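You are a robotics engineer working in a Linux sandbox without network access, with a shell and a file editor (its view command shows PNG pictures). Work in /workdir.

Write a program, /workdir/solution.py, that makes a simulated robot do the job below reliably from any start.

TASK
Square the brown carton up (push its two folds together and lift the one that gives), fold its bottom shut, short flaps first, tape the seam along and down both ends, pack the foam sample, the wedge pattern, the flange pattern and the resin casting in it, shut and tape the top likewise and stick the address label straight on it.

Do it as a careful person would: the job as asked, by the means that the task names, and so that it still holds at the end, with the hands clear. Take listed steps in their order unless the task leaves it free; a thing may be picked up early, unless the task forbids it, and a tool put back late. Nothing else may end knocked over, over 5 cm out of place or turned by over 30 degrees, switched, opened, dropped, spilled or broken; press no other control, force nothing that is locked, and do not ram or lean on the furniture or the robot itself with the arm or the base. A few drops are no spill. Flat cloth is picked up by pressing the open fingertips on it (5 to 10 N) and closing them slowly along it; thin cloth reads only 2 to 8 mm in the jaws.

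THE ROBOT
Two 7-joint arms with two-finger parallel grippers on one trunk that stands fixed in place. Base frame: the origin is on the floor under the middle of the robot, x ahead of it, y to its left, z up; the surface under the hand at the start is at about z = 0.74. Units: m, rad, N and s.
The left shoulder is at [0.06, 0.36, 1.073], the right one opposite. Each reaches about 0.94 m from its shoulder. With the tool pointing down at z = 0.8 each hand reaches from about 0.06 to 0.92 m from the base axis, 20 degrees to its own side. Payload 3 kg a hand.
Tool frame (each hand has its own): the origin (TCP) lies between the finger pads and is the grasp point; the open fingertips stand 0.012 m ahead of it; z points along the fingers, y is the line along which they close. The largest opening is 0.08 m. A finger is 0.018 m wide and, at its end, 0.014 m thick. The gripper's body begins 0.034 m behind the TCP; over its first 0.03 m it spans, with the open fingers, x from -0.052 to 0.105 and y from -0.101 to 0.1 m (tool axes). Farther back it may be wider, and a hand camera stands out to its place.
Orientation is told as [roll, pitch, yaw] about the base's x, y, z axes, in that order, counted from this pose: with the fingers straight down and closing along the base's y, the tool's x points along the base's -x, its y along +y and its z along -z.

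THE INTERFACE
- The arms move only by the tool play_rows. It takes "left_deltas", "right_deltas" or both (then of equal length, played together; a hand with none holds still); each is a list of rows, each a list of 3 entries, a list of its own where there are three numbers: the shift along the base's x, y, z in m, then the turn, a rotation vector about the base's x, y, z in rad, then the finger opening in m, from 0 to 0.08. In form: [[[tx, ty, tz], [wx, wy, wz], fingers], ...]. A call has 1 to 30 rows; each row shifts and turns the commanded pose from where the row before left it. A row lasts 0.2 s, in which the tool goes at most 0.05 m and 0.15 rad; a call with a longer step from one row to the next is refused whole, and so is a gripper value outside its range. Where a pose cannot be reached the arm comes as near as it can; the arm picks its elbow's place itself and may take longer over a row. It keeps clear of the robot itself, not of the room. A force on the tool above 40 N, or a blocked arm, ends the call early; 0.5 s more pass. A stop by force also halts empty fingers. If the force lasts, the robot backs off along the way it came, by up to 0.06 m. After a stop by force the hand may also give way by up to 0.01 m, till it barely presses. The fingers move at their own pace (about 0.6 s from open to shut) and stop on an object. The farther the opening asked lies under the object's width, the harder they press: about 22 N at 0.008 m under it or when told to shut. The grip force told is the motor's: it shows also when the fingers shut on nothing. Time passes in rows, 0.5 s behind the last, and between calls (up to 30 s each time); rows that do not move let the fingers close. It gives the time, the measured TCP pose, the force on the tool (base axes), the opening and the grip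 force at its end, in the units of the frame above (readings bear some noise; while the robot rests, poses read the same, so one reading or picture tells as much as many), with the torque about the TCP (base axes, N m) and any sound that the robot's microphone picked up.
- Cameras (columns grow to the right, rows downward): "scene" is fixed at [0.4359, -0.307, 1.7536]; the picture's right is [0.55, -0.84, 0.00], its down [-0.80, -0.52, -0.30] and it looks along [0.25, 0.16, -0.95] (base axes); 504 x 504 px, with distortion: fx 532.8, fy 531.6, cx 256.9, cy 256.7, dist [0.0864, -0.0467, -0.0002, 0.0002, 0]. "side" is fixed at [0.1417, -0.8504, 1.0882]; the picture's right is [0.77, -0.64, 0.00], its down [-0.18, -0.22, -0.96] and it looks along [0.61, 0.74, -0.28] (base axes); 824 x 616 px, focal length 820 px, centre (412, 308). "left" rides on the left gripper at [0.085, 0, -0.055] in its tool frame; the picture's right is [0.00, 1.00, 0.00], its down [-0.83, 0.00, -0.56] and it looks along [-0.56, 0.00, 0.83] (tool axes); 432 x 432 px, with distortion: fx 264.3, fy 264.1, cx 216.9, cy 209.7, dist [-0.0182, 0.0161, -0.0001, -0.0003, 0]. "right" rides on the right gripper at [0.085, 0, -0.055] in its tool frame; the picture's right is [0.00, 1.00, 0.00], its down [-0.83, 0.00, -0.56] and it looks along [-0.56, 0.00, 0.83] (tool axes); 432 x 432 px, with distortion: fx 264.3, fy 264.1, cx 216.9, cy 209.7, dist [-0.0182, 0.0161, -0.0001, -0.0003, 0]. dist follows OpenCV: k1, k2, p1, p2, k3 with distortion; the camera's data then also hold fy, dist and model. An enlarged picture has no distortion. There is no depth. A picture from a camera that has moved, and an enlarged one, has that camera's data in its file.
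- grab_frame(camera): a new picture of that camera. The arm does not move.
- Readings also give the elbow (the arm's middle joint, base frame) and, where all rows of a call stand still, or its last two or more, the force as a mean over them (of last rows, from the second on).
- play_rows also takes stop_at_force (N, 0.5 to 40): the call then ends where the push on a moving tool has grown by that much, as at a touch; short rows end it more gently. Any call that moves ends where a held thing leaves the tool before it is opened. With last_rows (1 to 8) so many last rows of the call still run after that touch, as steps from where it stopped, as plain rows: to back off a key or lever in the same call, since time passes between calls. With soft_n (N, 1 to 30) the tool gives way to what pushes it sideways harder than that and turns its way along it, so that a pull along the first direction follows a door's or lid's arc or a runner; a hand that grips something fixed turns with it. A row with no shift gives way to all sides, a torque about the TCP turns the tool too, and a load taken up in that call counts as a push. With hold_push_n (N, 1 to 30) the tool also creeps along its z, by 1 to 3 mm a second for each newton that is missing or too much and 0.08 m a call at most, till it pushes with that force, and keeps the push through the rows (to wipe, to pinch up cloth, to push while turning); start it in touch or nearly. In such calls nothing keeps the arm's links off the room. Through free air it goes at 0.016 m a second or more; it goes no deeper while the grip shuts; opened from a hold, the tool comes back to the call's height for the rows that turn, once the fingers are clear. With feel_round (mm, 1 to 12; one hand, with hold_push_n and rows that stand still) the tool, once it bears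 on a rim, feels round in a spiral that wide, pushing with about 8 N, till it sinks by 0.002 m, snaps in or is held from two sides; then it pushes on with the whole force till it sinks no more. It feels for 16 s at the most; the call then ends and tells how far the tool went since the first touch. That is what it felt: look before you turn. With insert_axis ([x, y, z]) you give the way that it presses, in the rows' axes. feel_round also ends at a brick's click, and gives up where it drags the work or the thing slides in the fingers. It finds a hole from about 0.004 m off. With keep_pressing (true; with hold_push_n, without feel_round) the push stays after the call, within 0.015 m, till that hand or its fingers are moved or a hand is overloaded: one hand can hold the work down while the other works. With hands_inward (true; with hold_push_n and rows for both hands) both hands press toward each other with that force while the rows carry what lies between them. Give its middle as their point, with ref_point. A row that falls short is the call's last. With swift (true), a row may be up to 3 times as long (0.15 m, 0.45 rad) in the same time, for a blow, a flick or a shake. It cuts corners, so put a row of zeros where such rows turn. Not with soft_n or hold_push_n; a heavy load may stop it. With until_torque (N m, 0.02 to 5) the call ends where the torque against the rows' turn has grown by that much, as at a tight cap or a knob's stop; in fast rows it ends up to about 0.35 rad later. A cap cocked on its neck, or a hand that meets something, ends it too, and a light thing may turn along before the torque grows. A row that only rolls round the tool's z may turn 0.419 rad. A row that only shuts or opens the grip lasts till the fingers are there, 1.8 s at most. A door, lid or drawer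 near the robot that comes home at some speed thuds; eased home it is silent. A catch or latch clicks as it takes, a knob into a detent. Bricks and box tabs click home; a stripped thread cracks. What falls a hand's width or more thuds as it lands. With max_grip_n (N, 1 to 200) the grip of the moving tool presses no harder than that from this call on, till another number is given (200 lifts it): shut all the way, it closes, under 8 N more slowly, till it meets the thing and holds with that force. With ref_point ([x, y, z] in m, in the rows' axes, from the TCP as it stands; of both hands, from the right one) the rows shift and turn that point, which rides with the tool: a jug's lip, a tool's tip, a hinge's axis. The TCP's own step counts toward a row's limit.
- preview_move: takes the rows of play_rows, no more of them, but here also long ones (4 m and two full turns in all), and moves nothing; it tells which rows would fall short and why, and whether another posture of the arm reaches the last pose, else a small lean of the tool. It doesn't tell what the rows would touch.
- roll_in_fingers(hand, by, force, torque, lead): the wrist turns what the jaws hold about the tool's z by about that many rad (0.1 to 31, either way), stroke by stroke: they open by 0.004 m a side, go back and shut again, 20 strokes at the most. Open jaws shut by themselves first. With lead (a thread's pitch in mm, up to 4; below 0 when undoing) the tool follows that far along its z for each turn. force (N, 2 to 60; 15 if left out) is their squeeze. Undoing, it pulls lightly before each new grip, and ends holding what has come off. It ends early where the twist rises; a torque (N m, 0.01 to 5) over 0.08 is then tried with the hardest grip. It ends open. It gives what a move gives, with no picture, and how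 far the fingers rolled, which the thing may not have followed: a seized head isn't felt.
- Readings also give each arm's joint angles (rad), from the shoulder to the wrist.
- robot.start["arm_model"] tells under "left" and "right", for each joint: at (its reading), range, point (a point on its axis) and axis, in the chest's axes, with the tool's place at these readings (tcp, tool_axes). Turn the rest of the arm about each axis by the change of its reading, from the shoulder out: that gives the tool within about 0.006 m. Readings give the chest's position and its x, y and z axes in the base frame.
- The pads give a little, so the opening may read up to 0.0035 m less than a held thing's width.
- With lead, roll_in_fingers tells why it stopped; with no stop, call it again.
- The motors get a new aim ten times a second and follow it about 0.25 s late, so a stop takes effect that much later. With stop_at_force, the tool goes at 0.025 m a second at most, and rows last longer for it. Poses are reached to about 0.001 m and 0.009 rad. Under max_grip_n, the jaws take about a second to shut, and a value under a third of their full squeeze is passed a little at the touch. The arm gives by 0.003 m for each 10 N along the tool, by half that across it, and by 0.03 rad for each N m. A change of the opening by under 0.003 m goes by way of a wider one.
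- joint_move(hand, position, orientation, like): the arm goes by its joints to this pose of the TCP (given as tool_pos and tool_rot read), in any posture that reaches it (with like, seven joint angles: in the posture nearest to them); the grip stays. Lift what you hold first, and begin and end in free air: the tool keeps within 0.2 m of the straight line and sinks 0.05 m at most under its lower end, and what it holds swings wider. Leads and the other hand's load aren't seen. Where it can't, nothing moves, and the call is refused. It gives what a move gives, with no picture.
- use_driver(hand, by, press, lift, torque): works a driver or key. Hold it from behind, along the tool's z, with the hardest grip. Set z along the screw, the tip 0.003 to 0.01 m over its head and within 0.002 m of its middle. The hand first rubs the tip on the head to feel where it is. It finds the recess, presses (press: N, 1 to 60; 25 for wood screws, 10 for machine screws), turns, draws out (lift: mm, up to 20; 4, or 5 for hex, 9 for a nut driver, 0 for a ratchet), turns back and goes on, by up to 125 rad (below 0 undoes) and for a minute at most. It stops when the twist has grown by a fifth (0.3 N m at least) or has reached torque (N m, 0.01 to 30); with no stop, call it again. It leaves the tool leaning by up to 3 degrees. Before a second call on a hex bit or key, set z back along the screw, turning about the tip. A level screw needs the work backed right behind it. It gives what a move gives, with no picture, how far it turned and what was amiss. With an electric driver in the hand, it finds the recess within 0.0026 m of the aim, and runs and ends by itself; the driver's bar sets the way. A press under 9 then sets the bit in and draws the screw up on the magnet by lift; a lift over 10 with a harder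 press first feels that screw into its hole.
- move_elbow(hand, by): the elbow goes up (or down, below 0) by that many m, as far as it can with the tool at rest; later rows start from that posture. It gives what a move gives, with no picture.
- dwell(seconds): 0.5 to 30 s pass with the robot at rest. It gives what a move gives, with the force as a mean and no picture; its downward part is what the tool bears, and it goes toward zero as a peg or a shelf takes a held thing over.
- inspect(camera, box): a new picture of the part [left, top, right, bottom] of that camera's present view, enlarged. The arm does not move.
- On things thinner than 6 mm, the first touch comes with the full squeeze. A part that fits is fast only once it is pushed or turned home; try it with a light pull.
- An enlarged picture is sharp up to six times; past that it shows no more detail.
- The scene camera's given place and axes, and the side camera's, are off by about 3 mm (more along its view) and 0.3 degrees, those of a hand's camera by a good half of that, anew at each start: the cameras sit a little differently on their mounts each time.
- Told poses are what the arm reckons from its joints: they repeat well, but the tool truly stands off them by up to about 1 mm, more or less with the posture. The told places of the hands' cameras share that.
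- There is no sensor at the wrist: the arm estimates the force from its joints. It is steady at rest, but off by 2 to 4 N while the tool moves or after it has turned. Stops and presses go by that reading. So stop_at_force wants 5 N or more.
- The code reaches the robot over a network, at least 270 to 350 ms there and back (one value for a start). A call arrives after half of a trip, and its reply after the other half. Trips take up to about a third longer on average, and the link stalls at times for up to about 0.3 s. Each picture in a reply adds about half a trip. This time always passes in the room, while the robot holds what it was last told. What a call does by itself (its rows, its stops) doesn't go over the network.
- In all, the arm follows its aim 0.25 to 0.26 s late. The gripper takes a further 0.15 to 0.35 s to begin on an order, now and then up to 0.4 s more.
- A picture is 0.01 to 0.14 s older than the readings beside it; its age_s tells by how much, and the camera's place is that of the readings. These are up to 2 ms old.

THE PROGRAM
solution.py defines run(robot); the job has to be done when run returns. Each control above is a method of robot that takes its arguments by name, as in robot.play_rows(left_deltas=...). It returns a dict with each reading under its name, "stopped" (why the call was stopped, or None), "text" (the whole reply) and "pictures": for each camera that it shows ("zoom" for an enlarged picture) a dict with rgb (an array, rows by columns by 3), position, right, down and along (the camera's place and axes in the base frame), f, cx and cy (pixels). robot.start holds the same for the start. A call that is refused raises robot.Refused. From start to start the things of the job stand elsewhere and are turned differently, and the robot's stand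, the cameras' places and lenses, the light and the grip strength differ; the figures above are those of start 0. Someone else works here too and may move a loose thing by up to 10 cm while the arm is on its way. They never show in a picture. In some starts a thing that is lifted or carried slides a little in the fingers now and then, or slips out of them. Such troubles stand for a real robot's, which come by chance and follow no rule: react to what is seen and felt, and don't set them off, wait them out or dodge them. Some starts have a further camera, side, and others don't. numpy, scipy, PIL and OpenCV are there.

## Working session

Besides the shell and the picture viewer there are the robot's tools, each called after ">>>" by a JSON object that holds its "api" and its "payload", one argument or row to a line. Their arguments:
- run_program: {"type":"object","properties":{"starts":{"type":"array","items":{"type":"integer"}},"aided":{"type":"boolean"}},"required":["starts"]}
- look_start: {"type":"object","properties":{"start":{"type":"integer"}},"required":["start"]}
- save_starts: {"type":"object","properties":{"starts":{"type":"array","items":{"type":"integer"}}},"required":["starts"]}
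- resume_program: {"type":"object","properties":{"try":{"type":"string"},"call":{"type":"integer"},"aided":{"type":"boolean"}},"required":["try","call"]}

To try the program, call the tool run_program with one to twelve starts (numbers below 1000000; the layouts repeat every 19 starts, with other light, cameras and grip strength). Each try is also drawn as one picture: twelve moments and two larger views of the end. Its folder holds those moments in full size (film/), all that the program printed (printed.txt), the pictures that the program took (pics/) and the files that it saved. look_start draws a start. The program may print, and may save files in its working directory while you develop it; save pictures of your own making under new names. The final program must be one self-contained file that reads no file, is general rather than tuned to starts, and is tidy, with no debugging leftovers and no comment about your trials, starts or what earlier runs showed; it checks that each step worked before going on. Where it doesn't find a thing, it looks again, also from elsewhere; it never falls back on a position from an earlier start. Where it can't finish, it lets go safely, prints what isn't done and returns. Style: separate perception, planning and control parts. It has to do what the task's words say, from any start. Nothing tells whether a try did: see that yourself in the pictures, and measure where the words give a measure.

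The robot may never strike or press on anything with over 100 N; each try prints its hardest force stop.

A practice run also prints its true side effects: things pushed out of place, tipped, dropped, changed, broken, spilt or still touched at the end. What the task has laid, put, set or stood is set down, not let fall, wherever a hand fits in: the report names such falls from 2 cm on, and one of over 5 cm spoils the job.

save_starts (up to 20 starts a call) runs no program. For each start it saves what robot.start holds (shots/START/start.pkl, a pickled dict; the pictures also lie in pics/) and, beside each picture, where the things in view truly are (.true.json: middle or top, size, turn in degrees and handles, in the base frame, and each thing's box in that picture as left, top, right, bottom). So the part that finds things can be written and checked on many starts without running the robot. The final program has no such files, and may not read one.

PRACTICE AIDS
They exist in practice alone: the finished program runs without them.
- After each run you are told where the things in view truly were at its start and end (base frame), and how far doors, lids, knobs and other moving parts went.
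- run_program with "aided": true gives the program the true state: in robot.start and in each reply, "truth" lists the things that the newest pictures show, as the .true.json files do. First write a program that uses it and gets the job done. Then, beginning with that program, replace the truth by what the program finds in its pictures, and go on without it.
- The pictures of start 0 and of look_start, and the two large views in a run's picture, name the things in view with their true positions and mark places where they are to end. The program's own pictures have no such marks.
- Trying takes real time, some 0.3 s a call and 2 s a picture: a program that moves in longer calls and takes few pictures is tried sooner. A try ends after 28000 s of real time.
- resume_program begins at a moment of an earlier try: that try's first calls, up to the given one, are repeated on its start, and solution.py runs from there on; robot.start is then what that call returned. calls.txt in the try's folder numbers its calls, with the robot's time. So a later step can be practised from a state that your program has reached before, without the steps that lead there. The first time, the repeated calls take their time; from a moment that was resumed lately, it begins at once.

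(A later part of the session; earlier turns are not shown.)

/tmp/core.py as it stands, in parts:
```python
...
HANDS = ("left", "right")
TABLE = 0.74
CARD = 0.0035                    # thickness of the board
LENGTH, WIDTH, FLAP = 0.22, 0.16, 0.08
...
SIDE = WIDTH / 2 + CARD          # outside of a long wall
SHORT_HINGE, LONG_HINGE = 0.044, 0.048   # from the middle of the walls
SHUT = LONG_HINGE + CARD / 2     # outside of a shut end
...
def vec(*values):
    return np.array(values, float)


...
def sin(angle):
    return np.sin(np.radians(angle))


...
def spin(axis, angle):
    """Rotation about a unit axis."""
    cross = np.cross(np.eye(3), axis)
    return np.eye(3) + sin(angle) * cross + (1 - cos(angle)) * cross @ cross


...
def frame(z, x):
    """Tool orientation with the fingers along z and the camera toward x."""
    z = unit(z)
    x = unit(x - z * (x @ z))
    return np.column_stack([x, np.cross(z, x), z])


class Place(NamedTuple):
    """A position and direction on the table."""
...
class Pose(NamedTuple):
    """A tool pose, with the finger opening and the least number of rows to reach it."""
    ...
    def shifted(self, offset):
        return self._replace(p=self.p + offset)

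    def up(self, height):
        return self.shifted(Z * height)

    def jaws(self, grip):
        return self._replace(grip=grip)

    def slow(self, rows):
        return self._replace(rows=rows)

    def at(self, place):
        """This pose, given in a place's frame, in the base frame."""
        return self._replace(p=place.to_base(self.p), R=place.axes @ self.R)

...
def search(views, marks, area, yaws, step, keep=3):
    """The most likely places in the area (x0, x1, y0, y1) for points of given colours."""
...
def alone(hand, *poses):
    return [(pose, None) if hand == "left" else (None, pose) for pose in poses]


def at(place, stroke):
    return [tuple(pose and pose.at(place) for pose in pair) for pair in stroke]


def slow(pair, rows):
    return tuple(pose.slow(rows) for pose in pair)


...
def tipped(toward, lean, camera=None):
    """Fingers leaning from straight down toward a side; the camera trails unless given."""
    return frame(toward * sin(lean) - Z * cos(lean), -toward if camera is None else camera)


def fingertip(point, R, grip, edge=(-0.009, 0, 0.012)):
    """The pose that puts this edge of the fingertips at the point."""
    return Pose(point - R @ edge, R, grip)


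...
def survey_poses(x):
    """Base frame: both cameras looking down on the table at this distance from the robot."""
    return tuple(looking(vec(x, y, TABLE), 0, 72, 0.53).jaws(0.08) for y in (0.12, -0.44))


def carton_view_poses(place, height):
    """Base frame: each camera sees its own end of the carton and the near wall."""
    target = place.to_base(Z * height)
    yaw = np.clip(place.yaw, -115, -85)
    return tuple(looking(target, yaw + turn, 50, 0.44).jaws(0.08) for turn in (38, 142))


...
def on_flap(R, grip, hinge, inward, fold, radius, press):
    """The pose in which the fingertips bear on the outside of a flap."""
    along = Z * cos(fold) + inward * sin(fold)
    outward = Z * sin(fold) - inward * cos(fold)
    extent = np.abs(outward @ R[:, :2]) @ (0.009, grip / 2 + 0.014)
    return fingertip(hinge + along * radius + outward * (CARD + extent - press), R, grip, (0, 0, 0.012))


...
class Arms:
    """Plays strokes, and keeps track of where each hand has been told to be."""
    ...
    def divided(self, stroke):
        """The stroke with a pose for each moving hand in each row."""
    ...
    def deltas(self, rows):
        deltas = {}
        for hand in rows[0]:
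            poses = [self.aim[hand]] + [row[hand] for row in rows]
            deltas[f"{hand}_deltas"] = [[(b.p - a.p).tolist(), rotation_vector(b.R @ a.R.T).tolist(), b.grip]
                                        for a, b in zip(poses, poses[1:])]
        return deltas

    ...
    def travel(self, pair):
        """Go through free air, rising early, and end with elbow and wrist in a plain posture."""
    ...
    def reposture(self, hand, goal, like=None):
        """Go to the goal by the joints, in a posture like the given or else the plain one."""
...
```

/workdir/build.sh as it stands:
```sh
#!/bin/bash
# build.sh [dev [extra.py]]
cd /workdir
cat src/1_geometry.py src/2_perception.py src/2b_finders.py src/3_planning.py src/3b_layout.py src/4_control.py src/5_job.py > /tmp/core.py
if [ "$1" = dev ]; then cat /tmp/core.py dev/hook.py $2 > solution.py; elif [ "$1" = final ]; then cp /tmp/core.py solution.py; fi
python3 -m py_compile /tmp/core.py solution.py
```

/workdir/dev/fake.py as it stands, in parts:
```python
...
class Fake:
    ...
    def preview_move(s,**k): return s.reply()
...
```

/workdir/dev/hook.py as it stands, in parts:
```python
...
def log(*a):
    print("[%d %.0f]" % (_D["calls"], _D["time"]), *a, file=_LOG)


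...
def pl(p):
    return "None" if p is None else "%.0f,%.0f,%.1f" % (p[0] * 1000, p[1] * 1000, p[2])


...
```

View /workdir/v/m.png

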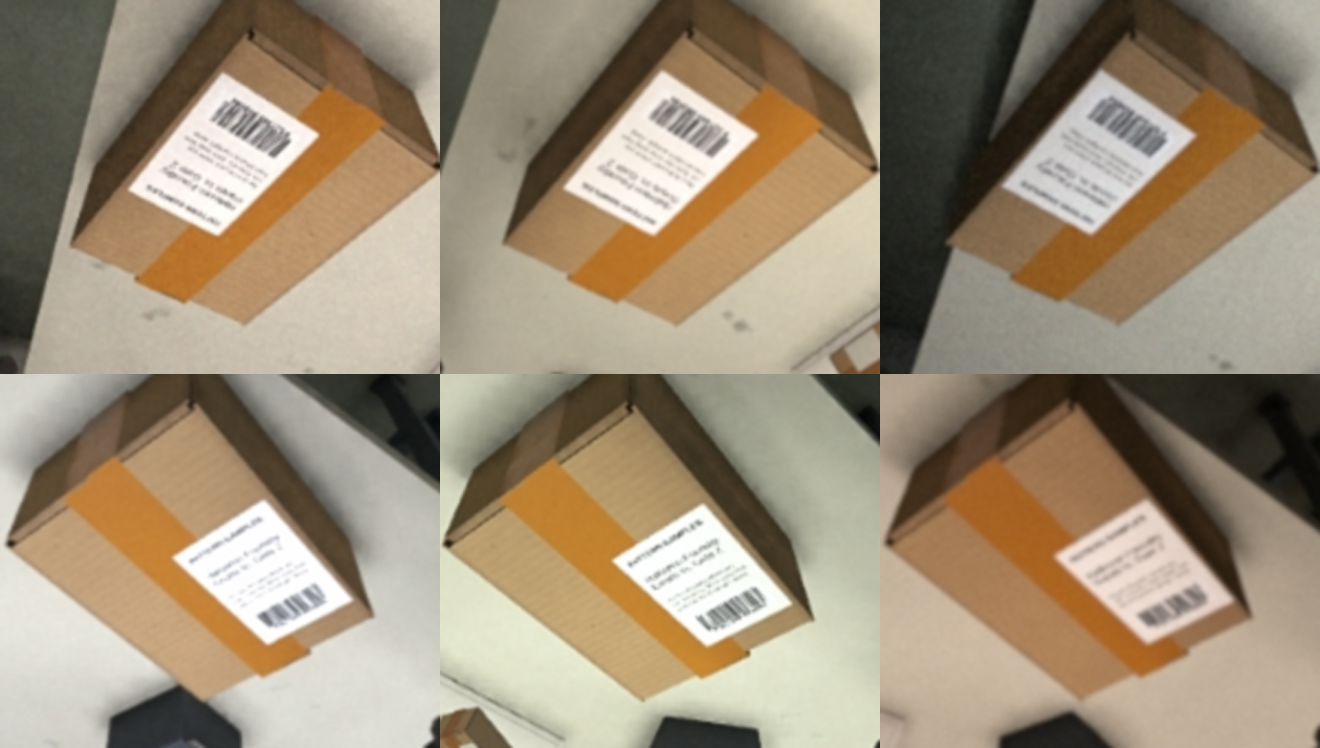

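```bash
cd /workdir; awk '/STEP 13/,/STEP 14/' runs/052_start21/log.txt | grep -E "SEE|TAPE_COVER|TROUBLE|MOVED|lay_tape [0-9]|HANDLE" | sed -E 's/ q[0-9.,-]+//g' | cut -c1-150 | head -50; echo; awk '/STEP 14/,/TROUBLE/' runs/052_start22/log.txt | grep -E "FIND_LABEL|JM" | cut -c1-120
```

```text
[265 691] SEE tape/taped/see_shut_carton 564,-139,-106.9 stage 1 [] score 0.89 d-0.4,1.6,0.1 h50 a89 [87. 88. 46. 41.] cpu0.1
[265 691] TAPE_COVER [0. 0. 0.] cpu0.0
[271 703] HANDLE_SEEN 1.0 1,-1 true slip 0.2 handle at 58,-1,1 cpu0.0
[273 713]   tape/lay_tape 30  r503,-396,999 F-4,4,-2 w22
[274 715]   tape/lay_tape 4  r489,-384,1004 F-4,4,-2 w22
[275 715] HANDLE_SEEN 0.5 1,-2 true slip 0.7 handle at 59,-0,0 cpu0.0
[276 715] GUN_SEEN [-0.864  0.001  0.001 -0.001] cpu0.0
[277 721]   tape/lay_tape 22  l591,-54,855 F-0,4,12 w34
[278 726]   tape/lay_tape 18  r494,-372,967 F-5,-1,-1 w22  rip, rip
[279 732]   tape/lay_tape 30  l678,158,1043 F-1,2,-2 w0 r556,-169,1029 F-4,5,7 w22  rip, rip
[280 734]   tape/lay_tape 5  l712,214,1092 F-0,2,-1 w0 r556,-169,1029 F-5,4,8 w22
[281 741]   tape/lay_tape 29  r650,140,910 F-4,4,-2 w22  rip, rip, rip
[283 748]   tape/lay_tape 20  l617,-134,940 F-0,2,-1 w0 SHORT left row 13: the arm would meet the other arm; short by 0.032 m and 0.0 rad)
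[284 752] MOVED tape/lay_tape 563,-138,-107.0 -> 560,-147,-107.0
[284 752]   tape/lay_tape 14  r649,138,876 F-5,4,-3 w22
[286 762]   tape/lay_tape 28  r506,-333,1080 F-4,5,-3 w22  snap
[289 771] HANDLE_SEEN 0.7 1,-0 true slip 0.3 handle at 59,-0,1 cpu0.0
[296 788] SEE tape/taped/see_shut_carton 561,-146,-107.2 stage 0 [] score 0.94 d0.9,1.6,-0.2 h50 a89 [90. 90. 90. 90.] cpu0.1
[296 788] TAPE_COVER [1.   0.   0.04] cpu0.0
[296 788] TROUBLE the tape is not on all the way
[307 803] SEE tape/taped/see_shut_carton 561,-146,-107.2 stage 0 [] score 0.94 d0.9,1.8,-0.2 h50 a89 [90. 90. 90. 90.] cpu0.1
[307 803] TAPE_COVER [1.   0.   0.04] cpu0.0
[313 815] HANDLE_SEEN 0.7 1,-1 true slip 0.0 handle at 59,-1,-0 cpu0.1
[315 825]   tape/lay_tape 30  r500,-403,999 F-5,3,-4 w22
[316 827]   tape/lay_tape 4  r486,-391,1005 F-4,4,-2 w22
[317 827] HANDLE_SEEN 0.6 0,-2 true slip 0.6 handle at 59,0,-0 cpu0.0
[318 827] GUN_SEEN [-0.435  0.001  0.    -0.   ] cpu0.0
[319 833]   tape/lay_tape 22  l588,-61,854 F-2,3,10 w35
[320 838]   tape/lay_tape 18  r490,-378,966 F-6,-2,-3 w22  rip, rip
[321 844]   tape/lay_tape 30  l678,151,1043 F-1,2,-2 w0 r553,-175,1029 F-5,4,10 w22  rip, rip
[322 846]   tape/lay_tape 5  l712,205,1092 F-1,2,-2 w0 r553,-175,1029 F-5,3,9 w22
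[323 853]   tape/lay_tape 29  r648,133,909 F-4,2,-2 w22  rip, rip
[325 860]   tape/lay_tape 20  l615,-142,960 F0,2,-2 w0 SHORT left row 12: the arm would meet the other arm; short by 0.02 m and 0.0 rad)
[326 861]   tape/lay_tape 9  l615,-142,959 F-0,2,-1 w0 SHORT left row 1: the arm would meet the other arm; short by 0.026 m and 0.0 rad)
[327 865]   tape/lay_tape 14  r647,132,874 F-5,4,-2 w22
[329 875]   tape/lay_tape 28  r502,-338,1079 F-5,4,-2 w22  snap
[332 884] HANDLE_SEEN 0.3 1,-1 true slip 0.4 handle at 59,-1,-0 cpu0.0
[339 899] SEE tape/taped/see_shut_carton 560,-151,-108.2 stage 0 [] score 0.93 d0.6,2.4,-0.2 h50 a89 [90. 90. 90. 90.] cpu0.1
[339 899] TAPE_COVER [1.   0.   0.04] cpu0.0
[339 899] TROUBLE the tape is not on all the way
[350 915] SEE tape/taped/see_shut_carton 561,-151,-108.1 stage 0 [] score 0.93 d0.8,2.1,-0.1 h50 a89 [90. 90. 90. 90.] cpu0.1
[350 915] TAPE_COVER [1.   0.   0.04] cpu0.0
[355 928] SEE tape/bring_shut_carton/see_shut_carton 565,-136,-107.0 stage 0 [] score 0.92 d0.6,2.0,0.0 h50 a89 [90. 90. 90. 90.] cpu0.1
[361 940] HANDLE_SEEN 0.6 1,-1 true slip -0.2 handle at 59,-1,-1 cpu0.0
[363 949]   tape/lay_tape 30  r502,-394,999 F-6,4,-0 w22
[364 951]   tape/lay_tape 4  r488,-381,1005 F-5,6,-2 w22
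[365 951] HANDLE_SEEN 0.9 -0,-2 true slip -0.5 handle at 60,0,0 cpu0.0
[366 951] GUN_SEEN [-0.121 -0.     0.    -0.001] cpu0.0
[367 957]   tape/lay_tape 22  l591,-51,854 F-4,5,12 w35
[368 962]   tape/lay_tape 18  r495,-369,967 F-7,-2,-2 w22  rip, rip

[294 784] FIND_LABEL None - cpu0.1
[300 792] FIND_LABEL 807,36,-0.2 d1.5,-3.6,-0.2 cpu1.0
[304 800] FIND_LABEL None - cpu0.1
[310 808] FIND_LABEL 807,37,-0.3 d1.6,-3.4,-0.3 cpu0.9
[314 815] FIND_LABEL None - cpu0.1
[320 824] FIND_LABEL 806,36,-0.1 d1.4,-3.5,-0.1 cpu0.9
[324 831] FIND_LABEL None - cpu0.1
[330 840] FIND_LABEL 807,37,-0.2 d2.0,-3.3,-0.2 cpu0.9
```

```bash
cd /workdir; sed -n 260,300p dev/hook.py; grep -E "^\[28[12] " runs/052_start21/log.txt | cut -c1-220; grep -h "ELBOW" -A1 runs/052_start{19,20,26,27}/log.txt | cut -c1-130; grep -h PREVIEW runs/052_start2[16]/log.txt | head -3 | cut -c1-400
```

```text
            main(job, number)
        else:
            job.run()
        if STOP_AT < len(steps):
            _attempt(names[STOP_AT], lambda: None)
    except Exception:
        log("CRASH", traceback.format_exc()[-700:])
    log("END", things_line())
[281 741]   tape/lay_tape 29  r650,140,910 F-4,4,-2 w22 q0.4,1.1,0.7,1.5,-2.3,1.7,-2.2  rip, rip, rip
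[282 742] ELBOW [0.24 0.32 1.34]
[97 264] ELBOW [0.26 0.31 1.33]
[98 270]   tape/lay_tape 20  l633,-113,931 F-0,1,10 w0 q0.1,1.0,1.0,1.3,-0.9,1.3,-2.4
--
[239 645] ELBOW [0.27 0.32 1.32]
[240 650]   tape/lay_tape 20  l640,-124,852 F-5,3,12 w0 q0.6,0.9,0.2,1.2,-0.2,1.0,-2.7
--
[89 241] ELBOW [0.24 0.29 1.34]
[90 248]   tape/lay_tape 20  l615,-124,931 F1,1,11 w0 q0.2,0.9,0.8,1.3,-0.7,1.2,-2.4
--
[231 630] ELBOW [0.25 0.32 1.34]
[232 637]   tape/lay_tape 20  l622,-118,852 F1,-0,12 w0 q-0.0,1.3,1.2,1.3,-1.2,1.3,-2.3
--
[90 239] ELBOW [0.26 0.31 1.32]
[91 245]   tape/lay_tape 20  l634,-118,931 F-0,0,9 w0 q0.4,0.8,0.5,1.3,-0.4,1.1,-2.6
--
[237 636] ELBOW [0.26 0.3  1.32]
[238 642]   tape/lay_tape 20  l641,-117,851 F-1,3,13 w0 q0.1,1.1,0.9,1.2,-0.9,1.2,-2.4
--
[84 229] ELBOW [0.29 0.31 1.3 ]
[85 235]   tape/lay_tape 20  l655,-114,930 F0,0,6 w0 q0.2,1.0,0.7,1.1,-0.6,1.2,-2.5
--
[236 638] ELBOW [0.29 0.32 1.31]
[237 644]   tape/lay_tape 20  l665,-115,851 F-3,3,10 w0 q0.2,1.1,0.7,1.1,-0.7,1.2,-2.5
[396 1046] PREVIEW every row is in reach
[256 687] PREVIEW left hand would fall short: row 6, 7 (row 6: joint 6 at its end (1 is at the shoulder); short by 0.003 m and 0.0 rad; another posture of the arm reaches the last pose)
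[258 690] PREVIEW every row is in reach
```

```bash
cd /workdir; ./res.py step 052_start21 >/dev/null 2>&1; cat res.py; python - <<'E'
import json
json.dump({"21":"/workdir/runs/052_start21/ck13.pkl"},open('/workdir/dev/resume.json','w'))
E
cat > /tmp/x.py <<'E'
ATTEMPTS = 3
SUBST = False
def pv(job, stroke):
    A = job.arms
    rows = A.divided([tuple(p and p.slow(1) for p in pair) for pair in stroke])
    assert len(rows) <= 30, len(rows)
    t = A.robot.r.preview_move(**A.deltas(rows))["text"]
    m = re.search(r"(left|right) hand would fall short: row (\d+).*?\(row \d+: ([^;]*);", t)
    if not m: return "ok" if "every row" in t else t[:100]
    k = int(m.group(2)) - 1
    return "%s z%.0f %s" % (m.group(1)[0], 1000 * (rows[k][m.group(1)].p[2] - TABLE), m.group(3)[-9:])
def main(job, n):
    job.arms = Arms(job.arms.robot)
    place = Place(0.564, -0.139, -106.9); top = 2 * SHUT
    for x in (-0.02, -0.045, -0.07):
        for lx in (0, 15, -15):
            out = []
            for ly in (0, 15, -15, -30):
                finger = Pose(vec(x, 0.05, top + 0.012), spin(X, ly) @ spin(Y, -lx) @ frame(-Z, Y), 0.0)
                st = at(place, alone("left", finger.shifted(vec(-0.16, 0.01, 0.2)), finger.up(0.12), *[finger.up(z) for z in np.arange(0.1, -0.1, -0.015)]))
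                out.append(pv(job, st))
            log("HOLD x", x, "lx", lx, out)
E
./build.sh dev /tmp/x.py
```

```text
#!/usr/bin/env python3
# res.py step run_dir...  -> sets dev/resume.json and prints the call numbers
import sys,json,pickle,re,os
f='/workdir/dev/resume.json'; R=json.load(open(f)) if os.path.exists(f) else {}
for d in sys.argv[2:]:
    p=f'/workdir/runs/{d}/ck{sys.argv[1]}.pkl'; R[re.search(r'start(\d+)',d).group(1)]=p; print(d,pickle.load(open(p,'rb'))['calls'])
json.dump(R,open(f,'w'))
```

>>> {"api": "resume_program", "payload": {
  "try": "052_start21",
  "call": 282,
  "aided": true
}}

```text
start 21: the program ran to its end; ended at 756 s after 36 calls; force stops 0; side effects: tape gun is still touched; picture: runs/053_start21/film.png
truly, at the start (base frame, m): brown carton middle [0.575, -0.267, 0.742], turned -74.0 degrees; foam sample middle [0.578, -0.088, 0.755], turned 130.0 degrees; brown carton inside top [0.534, -0.279, 0.823], turned -74.0 degrees; wedge pattern middle [0.528, 0.148, 0.753], turned -8.0 degrees; flange pattern middle [0.616, 0.056, 0.755], turned 151.0 degrees; resin casting middle [0.466, -0.011, 0.757], turned 108.0 degrees; address label middle [0.729, -0.019, 0.815], turned -61.0 degrees; brown carton left bottom flap middle [0.485, -0.261, 0.748], turned to 0.0 degrees (shut 90.0, open 0.0); brown carton front bottom flap middle [0.489, -0.291, 0.742], turned to 0.0 degrees (shut 90.0, open 0.0); brown carton back bottom flap middle [0.532, -0.445, 0.751], turned to 0.0 degrees (shut 90.0, open 0.0); label feeder middle [0.751, -0.006, 0.777], turned -61.0 degrees; brown carton left wall middle [0.566, -0.238, 0.748], turned to 2.0 degrees (shut 90.0, open 0.0); brown carton right bottom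 flap middle [0.544, -0.473, 0.745], turned to -0.0 degrees (shut 90.0, open 0.0); brown carton back wall middle [0.618, -0.421, 0.751], turned to 178.0 degrees (shut 90.0, open 0.0); brown carton right wall middle [0.626, -0.45, 0.745], turned to 2.0 degrees (shut 90.0, open 0.0); brown carton left top flap middle [0.648, -0.215, 0.748], turned to 0.0 degrees (shut 90.0, open 0.0)
truly, at the end (base frame, m): brown carton middle [0.641, -0.162, 0.79], turned -106.0 degrees; foam sample middle [0.577, -0.057, 0.762], turned -19.0 degrees; brown carton inside top [0.563, -0.139, 0.748], turned -106.0 degrees; wedge pattern middle [0.529, -0.205, 0.76], turned 11.0 degrees; flange pattern middle [0.533, -0.161, 0.762], turned 130.0 degrees; resin casting middle [0.552, -0.117, 0.763], turned -18.0 degrees; address label middle [0.729, -0.019, 0.815], turned -61.0 degrees; red tape gun middle [0.64, 0.102, 0.917], turned -107.0 degrees; brown carton left wall middle [0.594, -0.033, 0.79], turned to 89.0 degrees (shut 90.0, open 0.0); label feeder middle [0.751, -0.006, 0.777], turned -61.0 degrees; brown carton left top flap middle [0.583, -0.072, 0.834], turned to 90.0 degrees (shut 90.0, open 0.0); brown carton left bottom flap middle [0.583, -0.072, 0.745], turned to 89.7 degrees (shut 90.0, open 0.0); brown carton front top flap middle [0.602, -0.15, 0.838], turned to 90.3 degrees (shut 90.0, open 0.0); brown carton back top flap middle [0.522, -0.13, 0.838], turned to 90.3 degrees (shut 90.0, open 0.0); brown carton back wall middle [0.483, -0.118, 0.79], turned to 91.0 degrees (shut 90.0, open 0.0); brown carton front bottom flap middle [0.602, -0.15, 0.742], turned to 90.0 degrees (shut 90.0, open 0.0)
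truly, parts that move: brown carton left bottom flap turns from 90 (shut) to 0 (open) degrees: 0 at the start, 0 to 117.3 on the way, 89.7 at the end; brown carton front bottom flap turns from 90 (shut) to 0 (open) degrees: 0 at the start, -0.1 to 90.3 on the way, 90 at the end; brown carton back bottom flap turns from 90 (shut) to 0 (open) degrees: 0 at the start, -0.2 to 90.3 on the way, 90 at the end; brown carton left wall turns from 90 (shut) to 0 (open) degrees: 2 at the start, 2 to 91.9 on the way, 89 at the end; brown carton right bottom flap turns from 90 (shut) to 0 (open) degrees: -0 at the start, -0 to 116.2 on the way, 89.7 at the end; brown carton back wall turns from 90 (shut) to 0 (open) degrees: 178 at the start, 88.1 to 178 on the way, 91 at the end; brown carton right wall turns from 90 (shut) to 0 (open) degrees: 2 at the start, 2 to 91.9 on the way, 89 at the end; brown carton left top flap turns from 90 (shut) to 0 (open) degrees: 0 at the start, -0.2 to 111.8 on the way, 90 at the end
```

```bash
cd /workdir; cat runs/053_start21/log.txt | cut -c1-200
```

```text
[262 742] HOLD x -0.02 lx 0 ['l z182 other arm', 'l z248 other arm', 'l z62 other arm', 'l z318 stretched']
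[262 742] HOLD x -0.02 lx 15 ['ok', 'l z232 other arm', 'ok', 'l z311 stretched']
[262 742] HOLD x -0.02 lx -15 ['l z232 other arm', 'l z264 other arm', 'l z264 stretched', 'l z318 stretched']
[262 742] HOLD x -0.045 lx 0 ['ok', 'l z248 other arm', 'ok', 'l z320 stretched']
[262 742] HOLD x -0.045 lx 15 ['ok', 'l z232 other arm', 'ok', 'l z311 stretched']
[262 742] HOLD x -0.045 lx -15 ['l z232 other arm', 'l z264 other arm', 'l z248 other arm', 'l z320 stretched']
[262 742] HOLD x -0.07 lx 0 ['ok', 'l z232 other arm', 'ok', 'l z311 stretched']
[262 742] HOLD x -0.07 lx 15 ['ok', 'l z92 other arm', 'ok', 'l z311 stretched']
[262 742] HOLD x -0.07 lx -15 ['l z196 other arm', 'l z248 other arm', 'l z232 other arm', 'l z320 stretched']
[262 742] END fo -85,-9,22 y87 t0 | we 71,-14,20 y117 t0 | fl 27,-22,22 y-124 t7 | re -20,-16,23 y88 t7
```

```bash
cd /workdir; for s in 19 21 27 28; do awk '/STEP 12/,/STEP 13/' runs/052_start$s/log.txt | grep travel | sed -n 2p | cut -c1-200; done
cat > /tmp/x.py <<'E'
ATTEMPTS = 3
SUBST = False
def pv(job, stroke, tags):
    A = job.arms; now = dict(A.aim); rows = []
    for pair in stroke:
        now = {h: (p if p is not None else now[h]) for h, p in zip(HANDS, pair)}
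        now = {h: p.jaws(0.04) for h, p in now.items()}
        rows.append(now)
    t = A.robot.r.preview_move(**A.deltas(rows))["text"]
    ms = re.findall(r"(left|right) hand would fall short: row (\d+).*?\(row \d+: ([^;]*); short by ([0-9.]+)", t)
    if not ms: return "ok" if "every row" in t else t[:100]
    return "/".join("%s%s:%s" % (m[0][0], tags[int(m[1]) - 1], m[2][-4:]) for m in ms)
def variant(place, middle, near, skew, dx, tilt0):
    def near_flap(fold, press=0.002):
        radius = np.interp(fold, (0, 50, 90), (0.062, 0.052, 0.044))
        tilt = np.interp(fold, (0, 40), (tilt0, 58))
        return on_flap(spin(Z, skew) @ tipped(Y, tilt), 0.02, vec(dx, -WIDTH / 2, middle + LONG_HINGE), Y, fold, radius, press)
    hold = Pose(vec(0, 0.045, middle + SHORT_HINGE + CARD - 0.001), frame(-Z, Y), 0.08)
    aside = Pose(vec(0.13, -0.15 + 0.07 * sin(min(near, 0)), middle + 0.15), tipped(Y, 30))
    brace = fingertip(vec(0, -SIDE, middle + 0.033), tipped(Y, 56), 0.05)
    l0 = job_left.aim["left"]
    st = [(None, aside), (None, near_flap(near, -0.025))] + alone("right", *[near_flap(f) for f in (near, -15, 0, 20, 45, 70, 90, 45)], brace.shifted(vec(0, -0.015, 0.03)), brace, aside)
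    return at(place, st), ["as", "pre", "n", "-15", "0", "20", "45", "70", "90", "b45", "prb", "br", "as"]
def main(job, n):
    global job_left
    A = job_left = job.arms
    A.travel(survey_poses(0.56))
    for like in ([1.0, -0.8, -0.6, 2.6, -0.4, 1.1, 0.1], [0.2, -0.7, 0.0, 2.6, 0.0, 1.1, -0.5], [-0.7, -0.8, 0.8, 2.6, 0.6, 1.2, -0.9]):
        for place in (Place(0.565, -0.12, -107), Place(0.565, -0.14, -107), Place(0.545, -0.13, -112), Place(0.62, -0.11, -105)):
            poses = carton_view_poses(place, SHUT + 0.02)
            A.travel(poses); A.reposture("right", poses[1], like)
            log("PV", like[0], pl(place), [pv(job, *variant(place, SHUT, -34, *v)) for v in ((0, 0, 58), (15, 0, 58), (15, 0.025, 58), (25, 0.015, 58), (0, 0, 45), (15, 0.02, 45))])
E
./build.sh dev /tmp/x.py
```

```text
[210 559]   fold_flaps/see_flaps/see_carton/travel 9  l518,53,1101 F-2,2,0 w80 q0.5,-0.1,0.1,2.1,0.1,1.0,-0.7 r426,-236,1102 F1,-1,0 w80 q-0.7,-0.9,0.8,2.5,0.7,1.3,-0.9
[209 566]   fold_flaps/see_flaps/see_carton/travel 9  l505,43,1100 F0,2,0 w80 q0.7,-0.1,-0.1,2.1,0.1,1.0,-0.7 r413,-245,1101 F1,-0,-0 w80 q-0.8,-1.0,0.8,2.6,0.8,1.4,-0.9
[207 549]   fold_flaps/see_flaps/see_carton/travel 9  l543,56,1100 F0,-2,-1 w80 q0.5,0.0,0.0,2.0,0.1,1.0,-0.7 r455,-234,1101 F0,0,-2 w80 q0.3,-0.5,-0.0,2.5,0.0,1.0,-0.3
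[264 657]   fold_flaps/see_flaps/see_carton/travel 9  l498,44,1099 F1,1,-1 w80 q0.2,-0.1,0.4,2.1,0.1,1.0,-0.7 r408,-245,1100 F1,1,-1 w80 q-0.7,-1.0,0.8,2.6,0.8,1.4,-0.9
```

>>> {"api": "run_program", "payload": {
  "starts": [3],
  "aided": true
}}

```text
start 3: the program ran to its end; ended at 67 s after 97 calls; force stops 0; side effects: none; picture: runs/054_start3/film.png
truly, at the start (base frame, m): brown carton middle [0.65, -0.22, 0.742], turned -90.0 degrees; foam sample middle [0.761, -0.072, 0.755], turned -11.0 degrees; brown carton inside top [0.608, -0.22, 0.823], turned -90.0 degrees; wedge pattern middle [0.612, 0.115, 0.753], turned -134.0 degrees; flange pattern middle [0.59, -0.012, 0.755], turned 66.0 degrees; resin casting middle [0.489, 0.086, 0.757], turned 122.0 degrees; address label middle [0.805, 0.04, 0.815], turned -90.0 degrees; brown carton back bottom flap middle [0.561, -0.38, 0.751], turned to 0.0 degrees (shut 90.0, open 0.0); brown carton right bottom flap middle [0.565, -0.41, 0.745], turned to -0.0 degrees (shut 90.0, open 0.0); brown carton back wall middle [0.65, -0.38, 0.751], turned to 178.0 degrees (shut 90.0, open 0.0); brown carton right wall middle [0.65, -0.41, 0.745], turned to 2.0 degrees (shut 90.0, open 0.0); brown carton front bottom flap middle [0.561, -0.22, 0.742], turned to 0.0 degrees (shut 90.0, open 0.0); brown carton left bottom flap middle [0.565, -0.19, 0.748], turned to 0.0 degrees (shut 90.0, open 0.0); brown carton back top flap middle [0.739, -0.38, 0.751], turned to 0.0 degrees (shut 90.0, open 0.0); brown carton right top flap middle [0.735, -0.41, 0.745], turned to -0.0 degrees (shut 90.0, open 0.0); brown carton left wall middle [0.65, -0.19, 0.748], turned to 2.0 degrees (shut 90.0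, open 0.0)
truly, at the end (base frame, m): brown carton middle [0.65, -0.22, 0.742], turned -90.0 degrees; foam sample middle [0.761, -0.072, 0.755], turned -11.0 degrees; brown carton inside top [0.608, -0.22, 0.823], turned -90.0 degrees; wedge pattern middle [0.612, 0.115, 0.753], turned -134.0 degrees; flange pattern middle [0.59, -0.012, 0.755], turned 66.0 degrees; resin casting middle [0.489, 0.086, 0.757], turned 122.0 degrees; address label middle [0.805, 0.04, 0.815], turned -90.0 degrees; brown carton left bottom flap middle [0.565, -0.19, 0.748], turned to 0.0 degrees (shut 90.0, open 0.0); brown carton front bottom flap middle [0.561, -0.22, 0.742], turned to 0.0 degrees (shut 90.0, open 0.0); brown carton back bottom flap middle [0.561, -0.38, 0.751], turned to 0.0 degrees (shut 90.0, open 0.0); brown carton left wall middle [0.65, -0.19, 0.748], turned to 2.0 degrees (shut 90.0, open 0.0); brown carton right bottom flap middle [0.565, -0.41, 0.745], turned to -0.0 degrees (shut 90.0, open 0.0); brown carton back wall middle [0.65, -0.38, 0.751], turned to 178.0 degrees (shut 90.0, open 0.0); label feeder middle [0.831, 0.04, 0.777], turned -90.0 degrees; brown carton right wall middle [0.65, -0.41, 0.745], turned to 2.0 degrees (shut 90.0, open 0.0); brown carton left top flap middle [0.735, -0.19, 0.748], turned to 0.0 degrees (shut 90.0, open 0.0)
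truly, parts that move: brown carton back bottom flap turns from 90 (shut) to 0 (open) degrees: 0 at the start, 0 to 0 on the way, 0 at the end; brown carton right bottom flap turns from 90 (shut) to 0 (open) degrees: -0 at the start, -0 to -0 on the way, -0 at the end; brown carton back wall turns from 90 (shut) to 0 (open) degrees: 178 at the start, 178 to 178 on the way, 178 at the end; brown carton right wall turns from 90 (shut) to 0 (open) degrees: 2 at the start, 2 to 2 on the way, 2 at the end; brown carton front bottom flap turns from 90 (shut) to 0 (open) degrees: 0 at the start, 0 to 0 on the way, 0 at the end; brown carton left bottom flap turns from 90 (shut) to 0 (open) degrees: 0 at the start, 0 to 0 on the way, 0 at the end; brown carton back top flap turns from 90 (shut) to 0 (open) degrees: 0 at the start, 0 to 0 on the way, 0 at the end; brown carton right top flap turns from 90 (shut) to 0 (open) degrees: -0 at the start, -0 to -0 on the way, -0 at the end
```

```bash
cd /workdir; grep -E "PV|CRASH|Error|JM" runs/054_start3/log.txt | cut -c1-200 | sed 's/travel.reposture//'
```

```text
[3 7] JM reposture right 407,-230,1101 [ 1.  -0.8 -0.6  2.6 -0.4  1.1  0.1] None
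[3 7] PV 1.0 565,-120,-107.0 ['ok', 'ok', 'r70:der)', 'r0:body', 'ok', 'ras:der)']
[5 11] JM reposture right 407,-250,1101 [ 1.  -0.8 -0.6  2.6 -0.4  1.2  0. ] None
[5 11] PV 1.0 565,-140,-107.0 ['r-15:body', 'r0:body', 'r0:body', 'r0:body', 'ok', 'ok']
[7 16] JM reposture right 378,-226,1101 [ 1.  -0.8 -0.5  2.7 -0.4  1.2  0.2] None
[7 16] PV 1.0 545,-130,-112.0 ['rn:body', 'ok', 'ok', 'r20:body', 'ok', 'ok']
[9 22] JM reposture right 466,-226,1101 [ 1.1 -0.6 -0.7  2.4 -0.4  1.1  0. ] None
[9 22] PV 1.0 620,-110,-105.0 ['ok', 'ok', 'ras:body', 'ras:body', 'ok', 'ok']
[11 29] JM reposture right 407,-230,1101 [ 0.2 -0.6  0.1  2.6  0.1  1.1 -0.4] None
[11 29] PV 0.2 565,-120,-107.0 ['ok', 'ok', 'r70:der)', 'r0:body', 'ok', 'ras:der)']
[13 34] JM reposture right 407,-250,1101 [ 0.2 -0.7  0.1  2.6  0.1  1.1 -0.4] None
[13 34] PV 0.2 565,-140,-107.0 ['r-15:body', 'r0:body', 'r0:body', 'r0:body', 'ok', 'ok']
[15 38] JM reposture right 378,-226,1101 [ 0.1 -0.8  0.2  2.7  0.2  1.1 -0.3] None
[15 38] PV 0.2 545,-130,-112.0 ['rn:body', 'ok', 'ok', 'r20:body', 'ok', 'ok']
[17 44] JM reposture right 466,-226,1101 [ 0.1 -0.5  0.2  2.5  0.1  1.  -0.4] None
[17 44] PV 0.2 620,-110,-105.0 ['ok', 'ok', 'ok', 'ok', 'ok', 'ok']
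[19 50] JM reposture right 407,-230,1101 [-0.5 -0.9  0.7  2.6  0.6  1.3 -0.8] None
[19 50] PV -0.7 565,-120,-107.0 ['ok', 'ok', 'r70:der)', 'r0:body', 'ok', 'ok']
[21 55] JM reposture right 407,-250,1101 [-0.5 -0.9  0.7  2.6  0.6  1.3 -0.8] None
[21 55] PV -0.7 565,-140,-107.0 ['r-15:body', 'r0:body', 'r0:body', 'r0:body', 'ok', 'ok']
[23 60] JM reposture right 378,-226,1101 [-0.5 -1.   0.7  2.6  0.7  1.3 -0.7] None
[23 60] PV -0.7 545,-130,-112.0 ['rn:body', 'ok', 'ok', 'r20:body', 'ok', 'ok']
[25 65] JM reposture right 466,-226,1101 [-0.6 -0.7  0.8  2.4  0.6  1.2 -0.8] None
[25 65] PV -0.7 620,-110,-105.0 ['ok', 'ok', 'ok', 'rpre:body', 'ok', 'ok']
```

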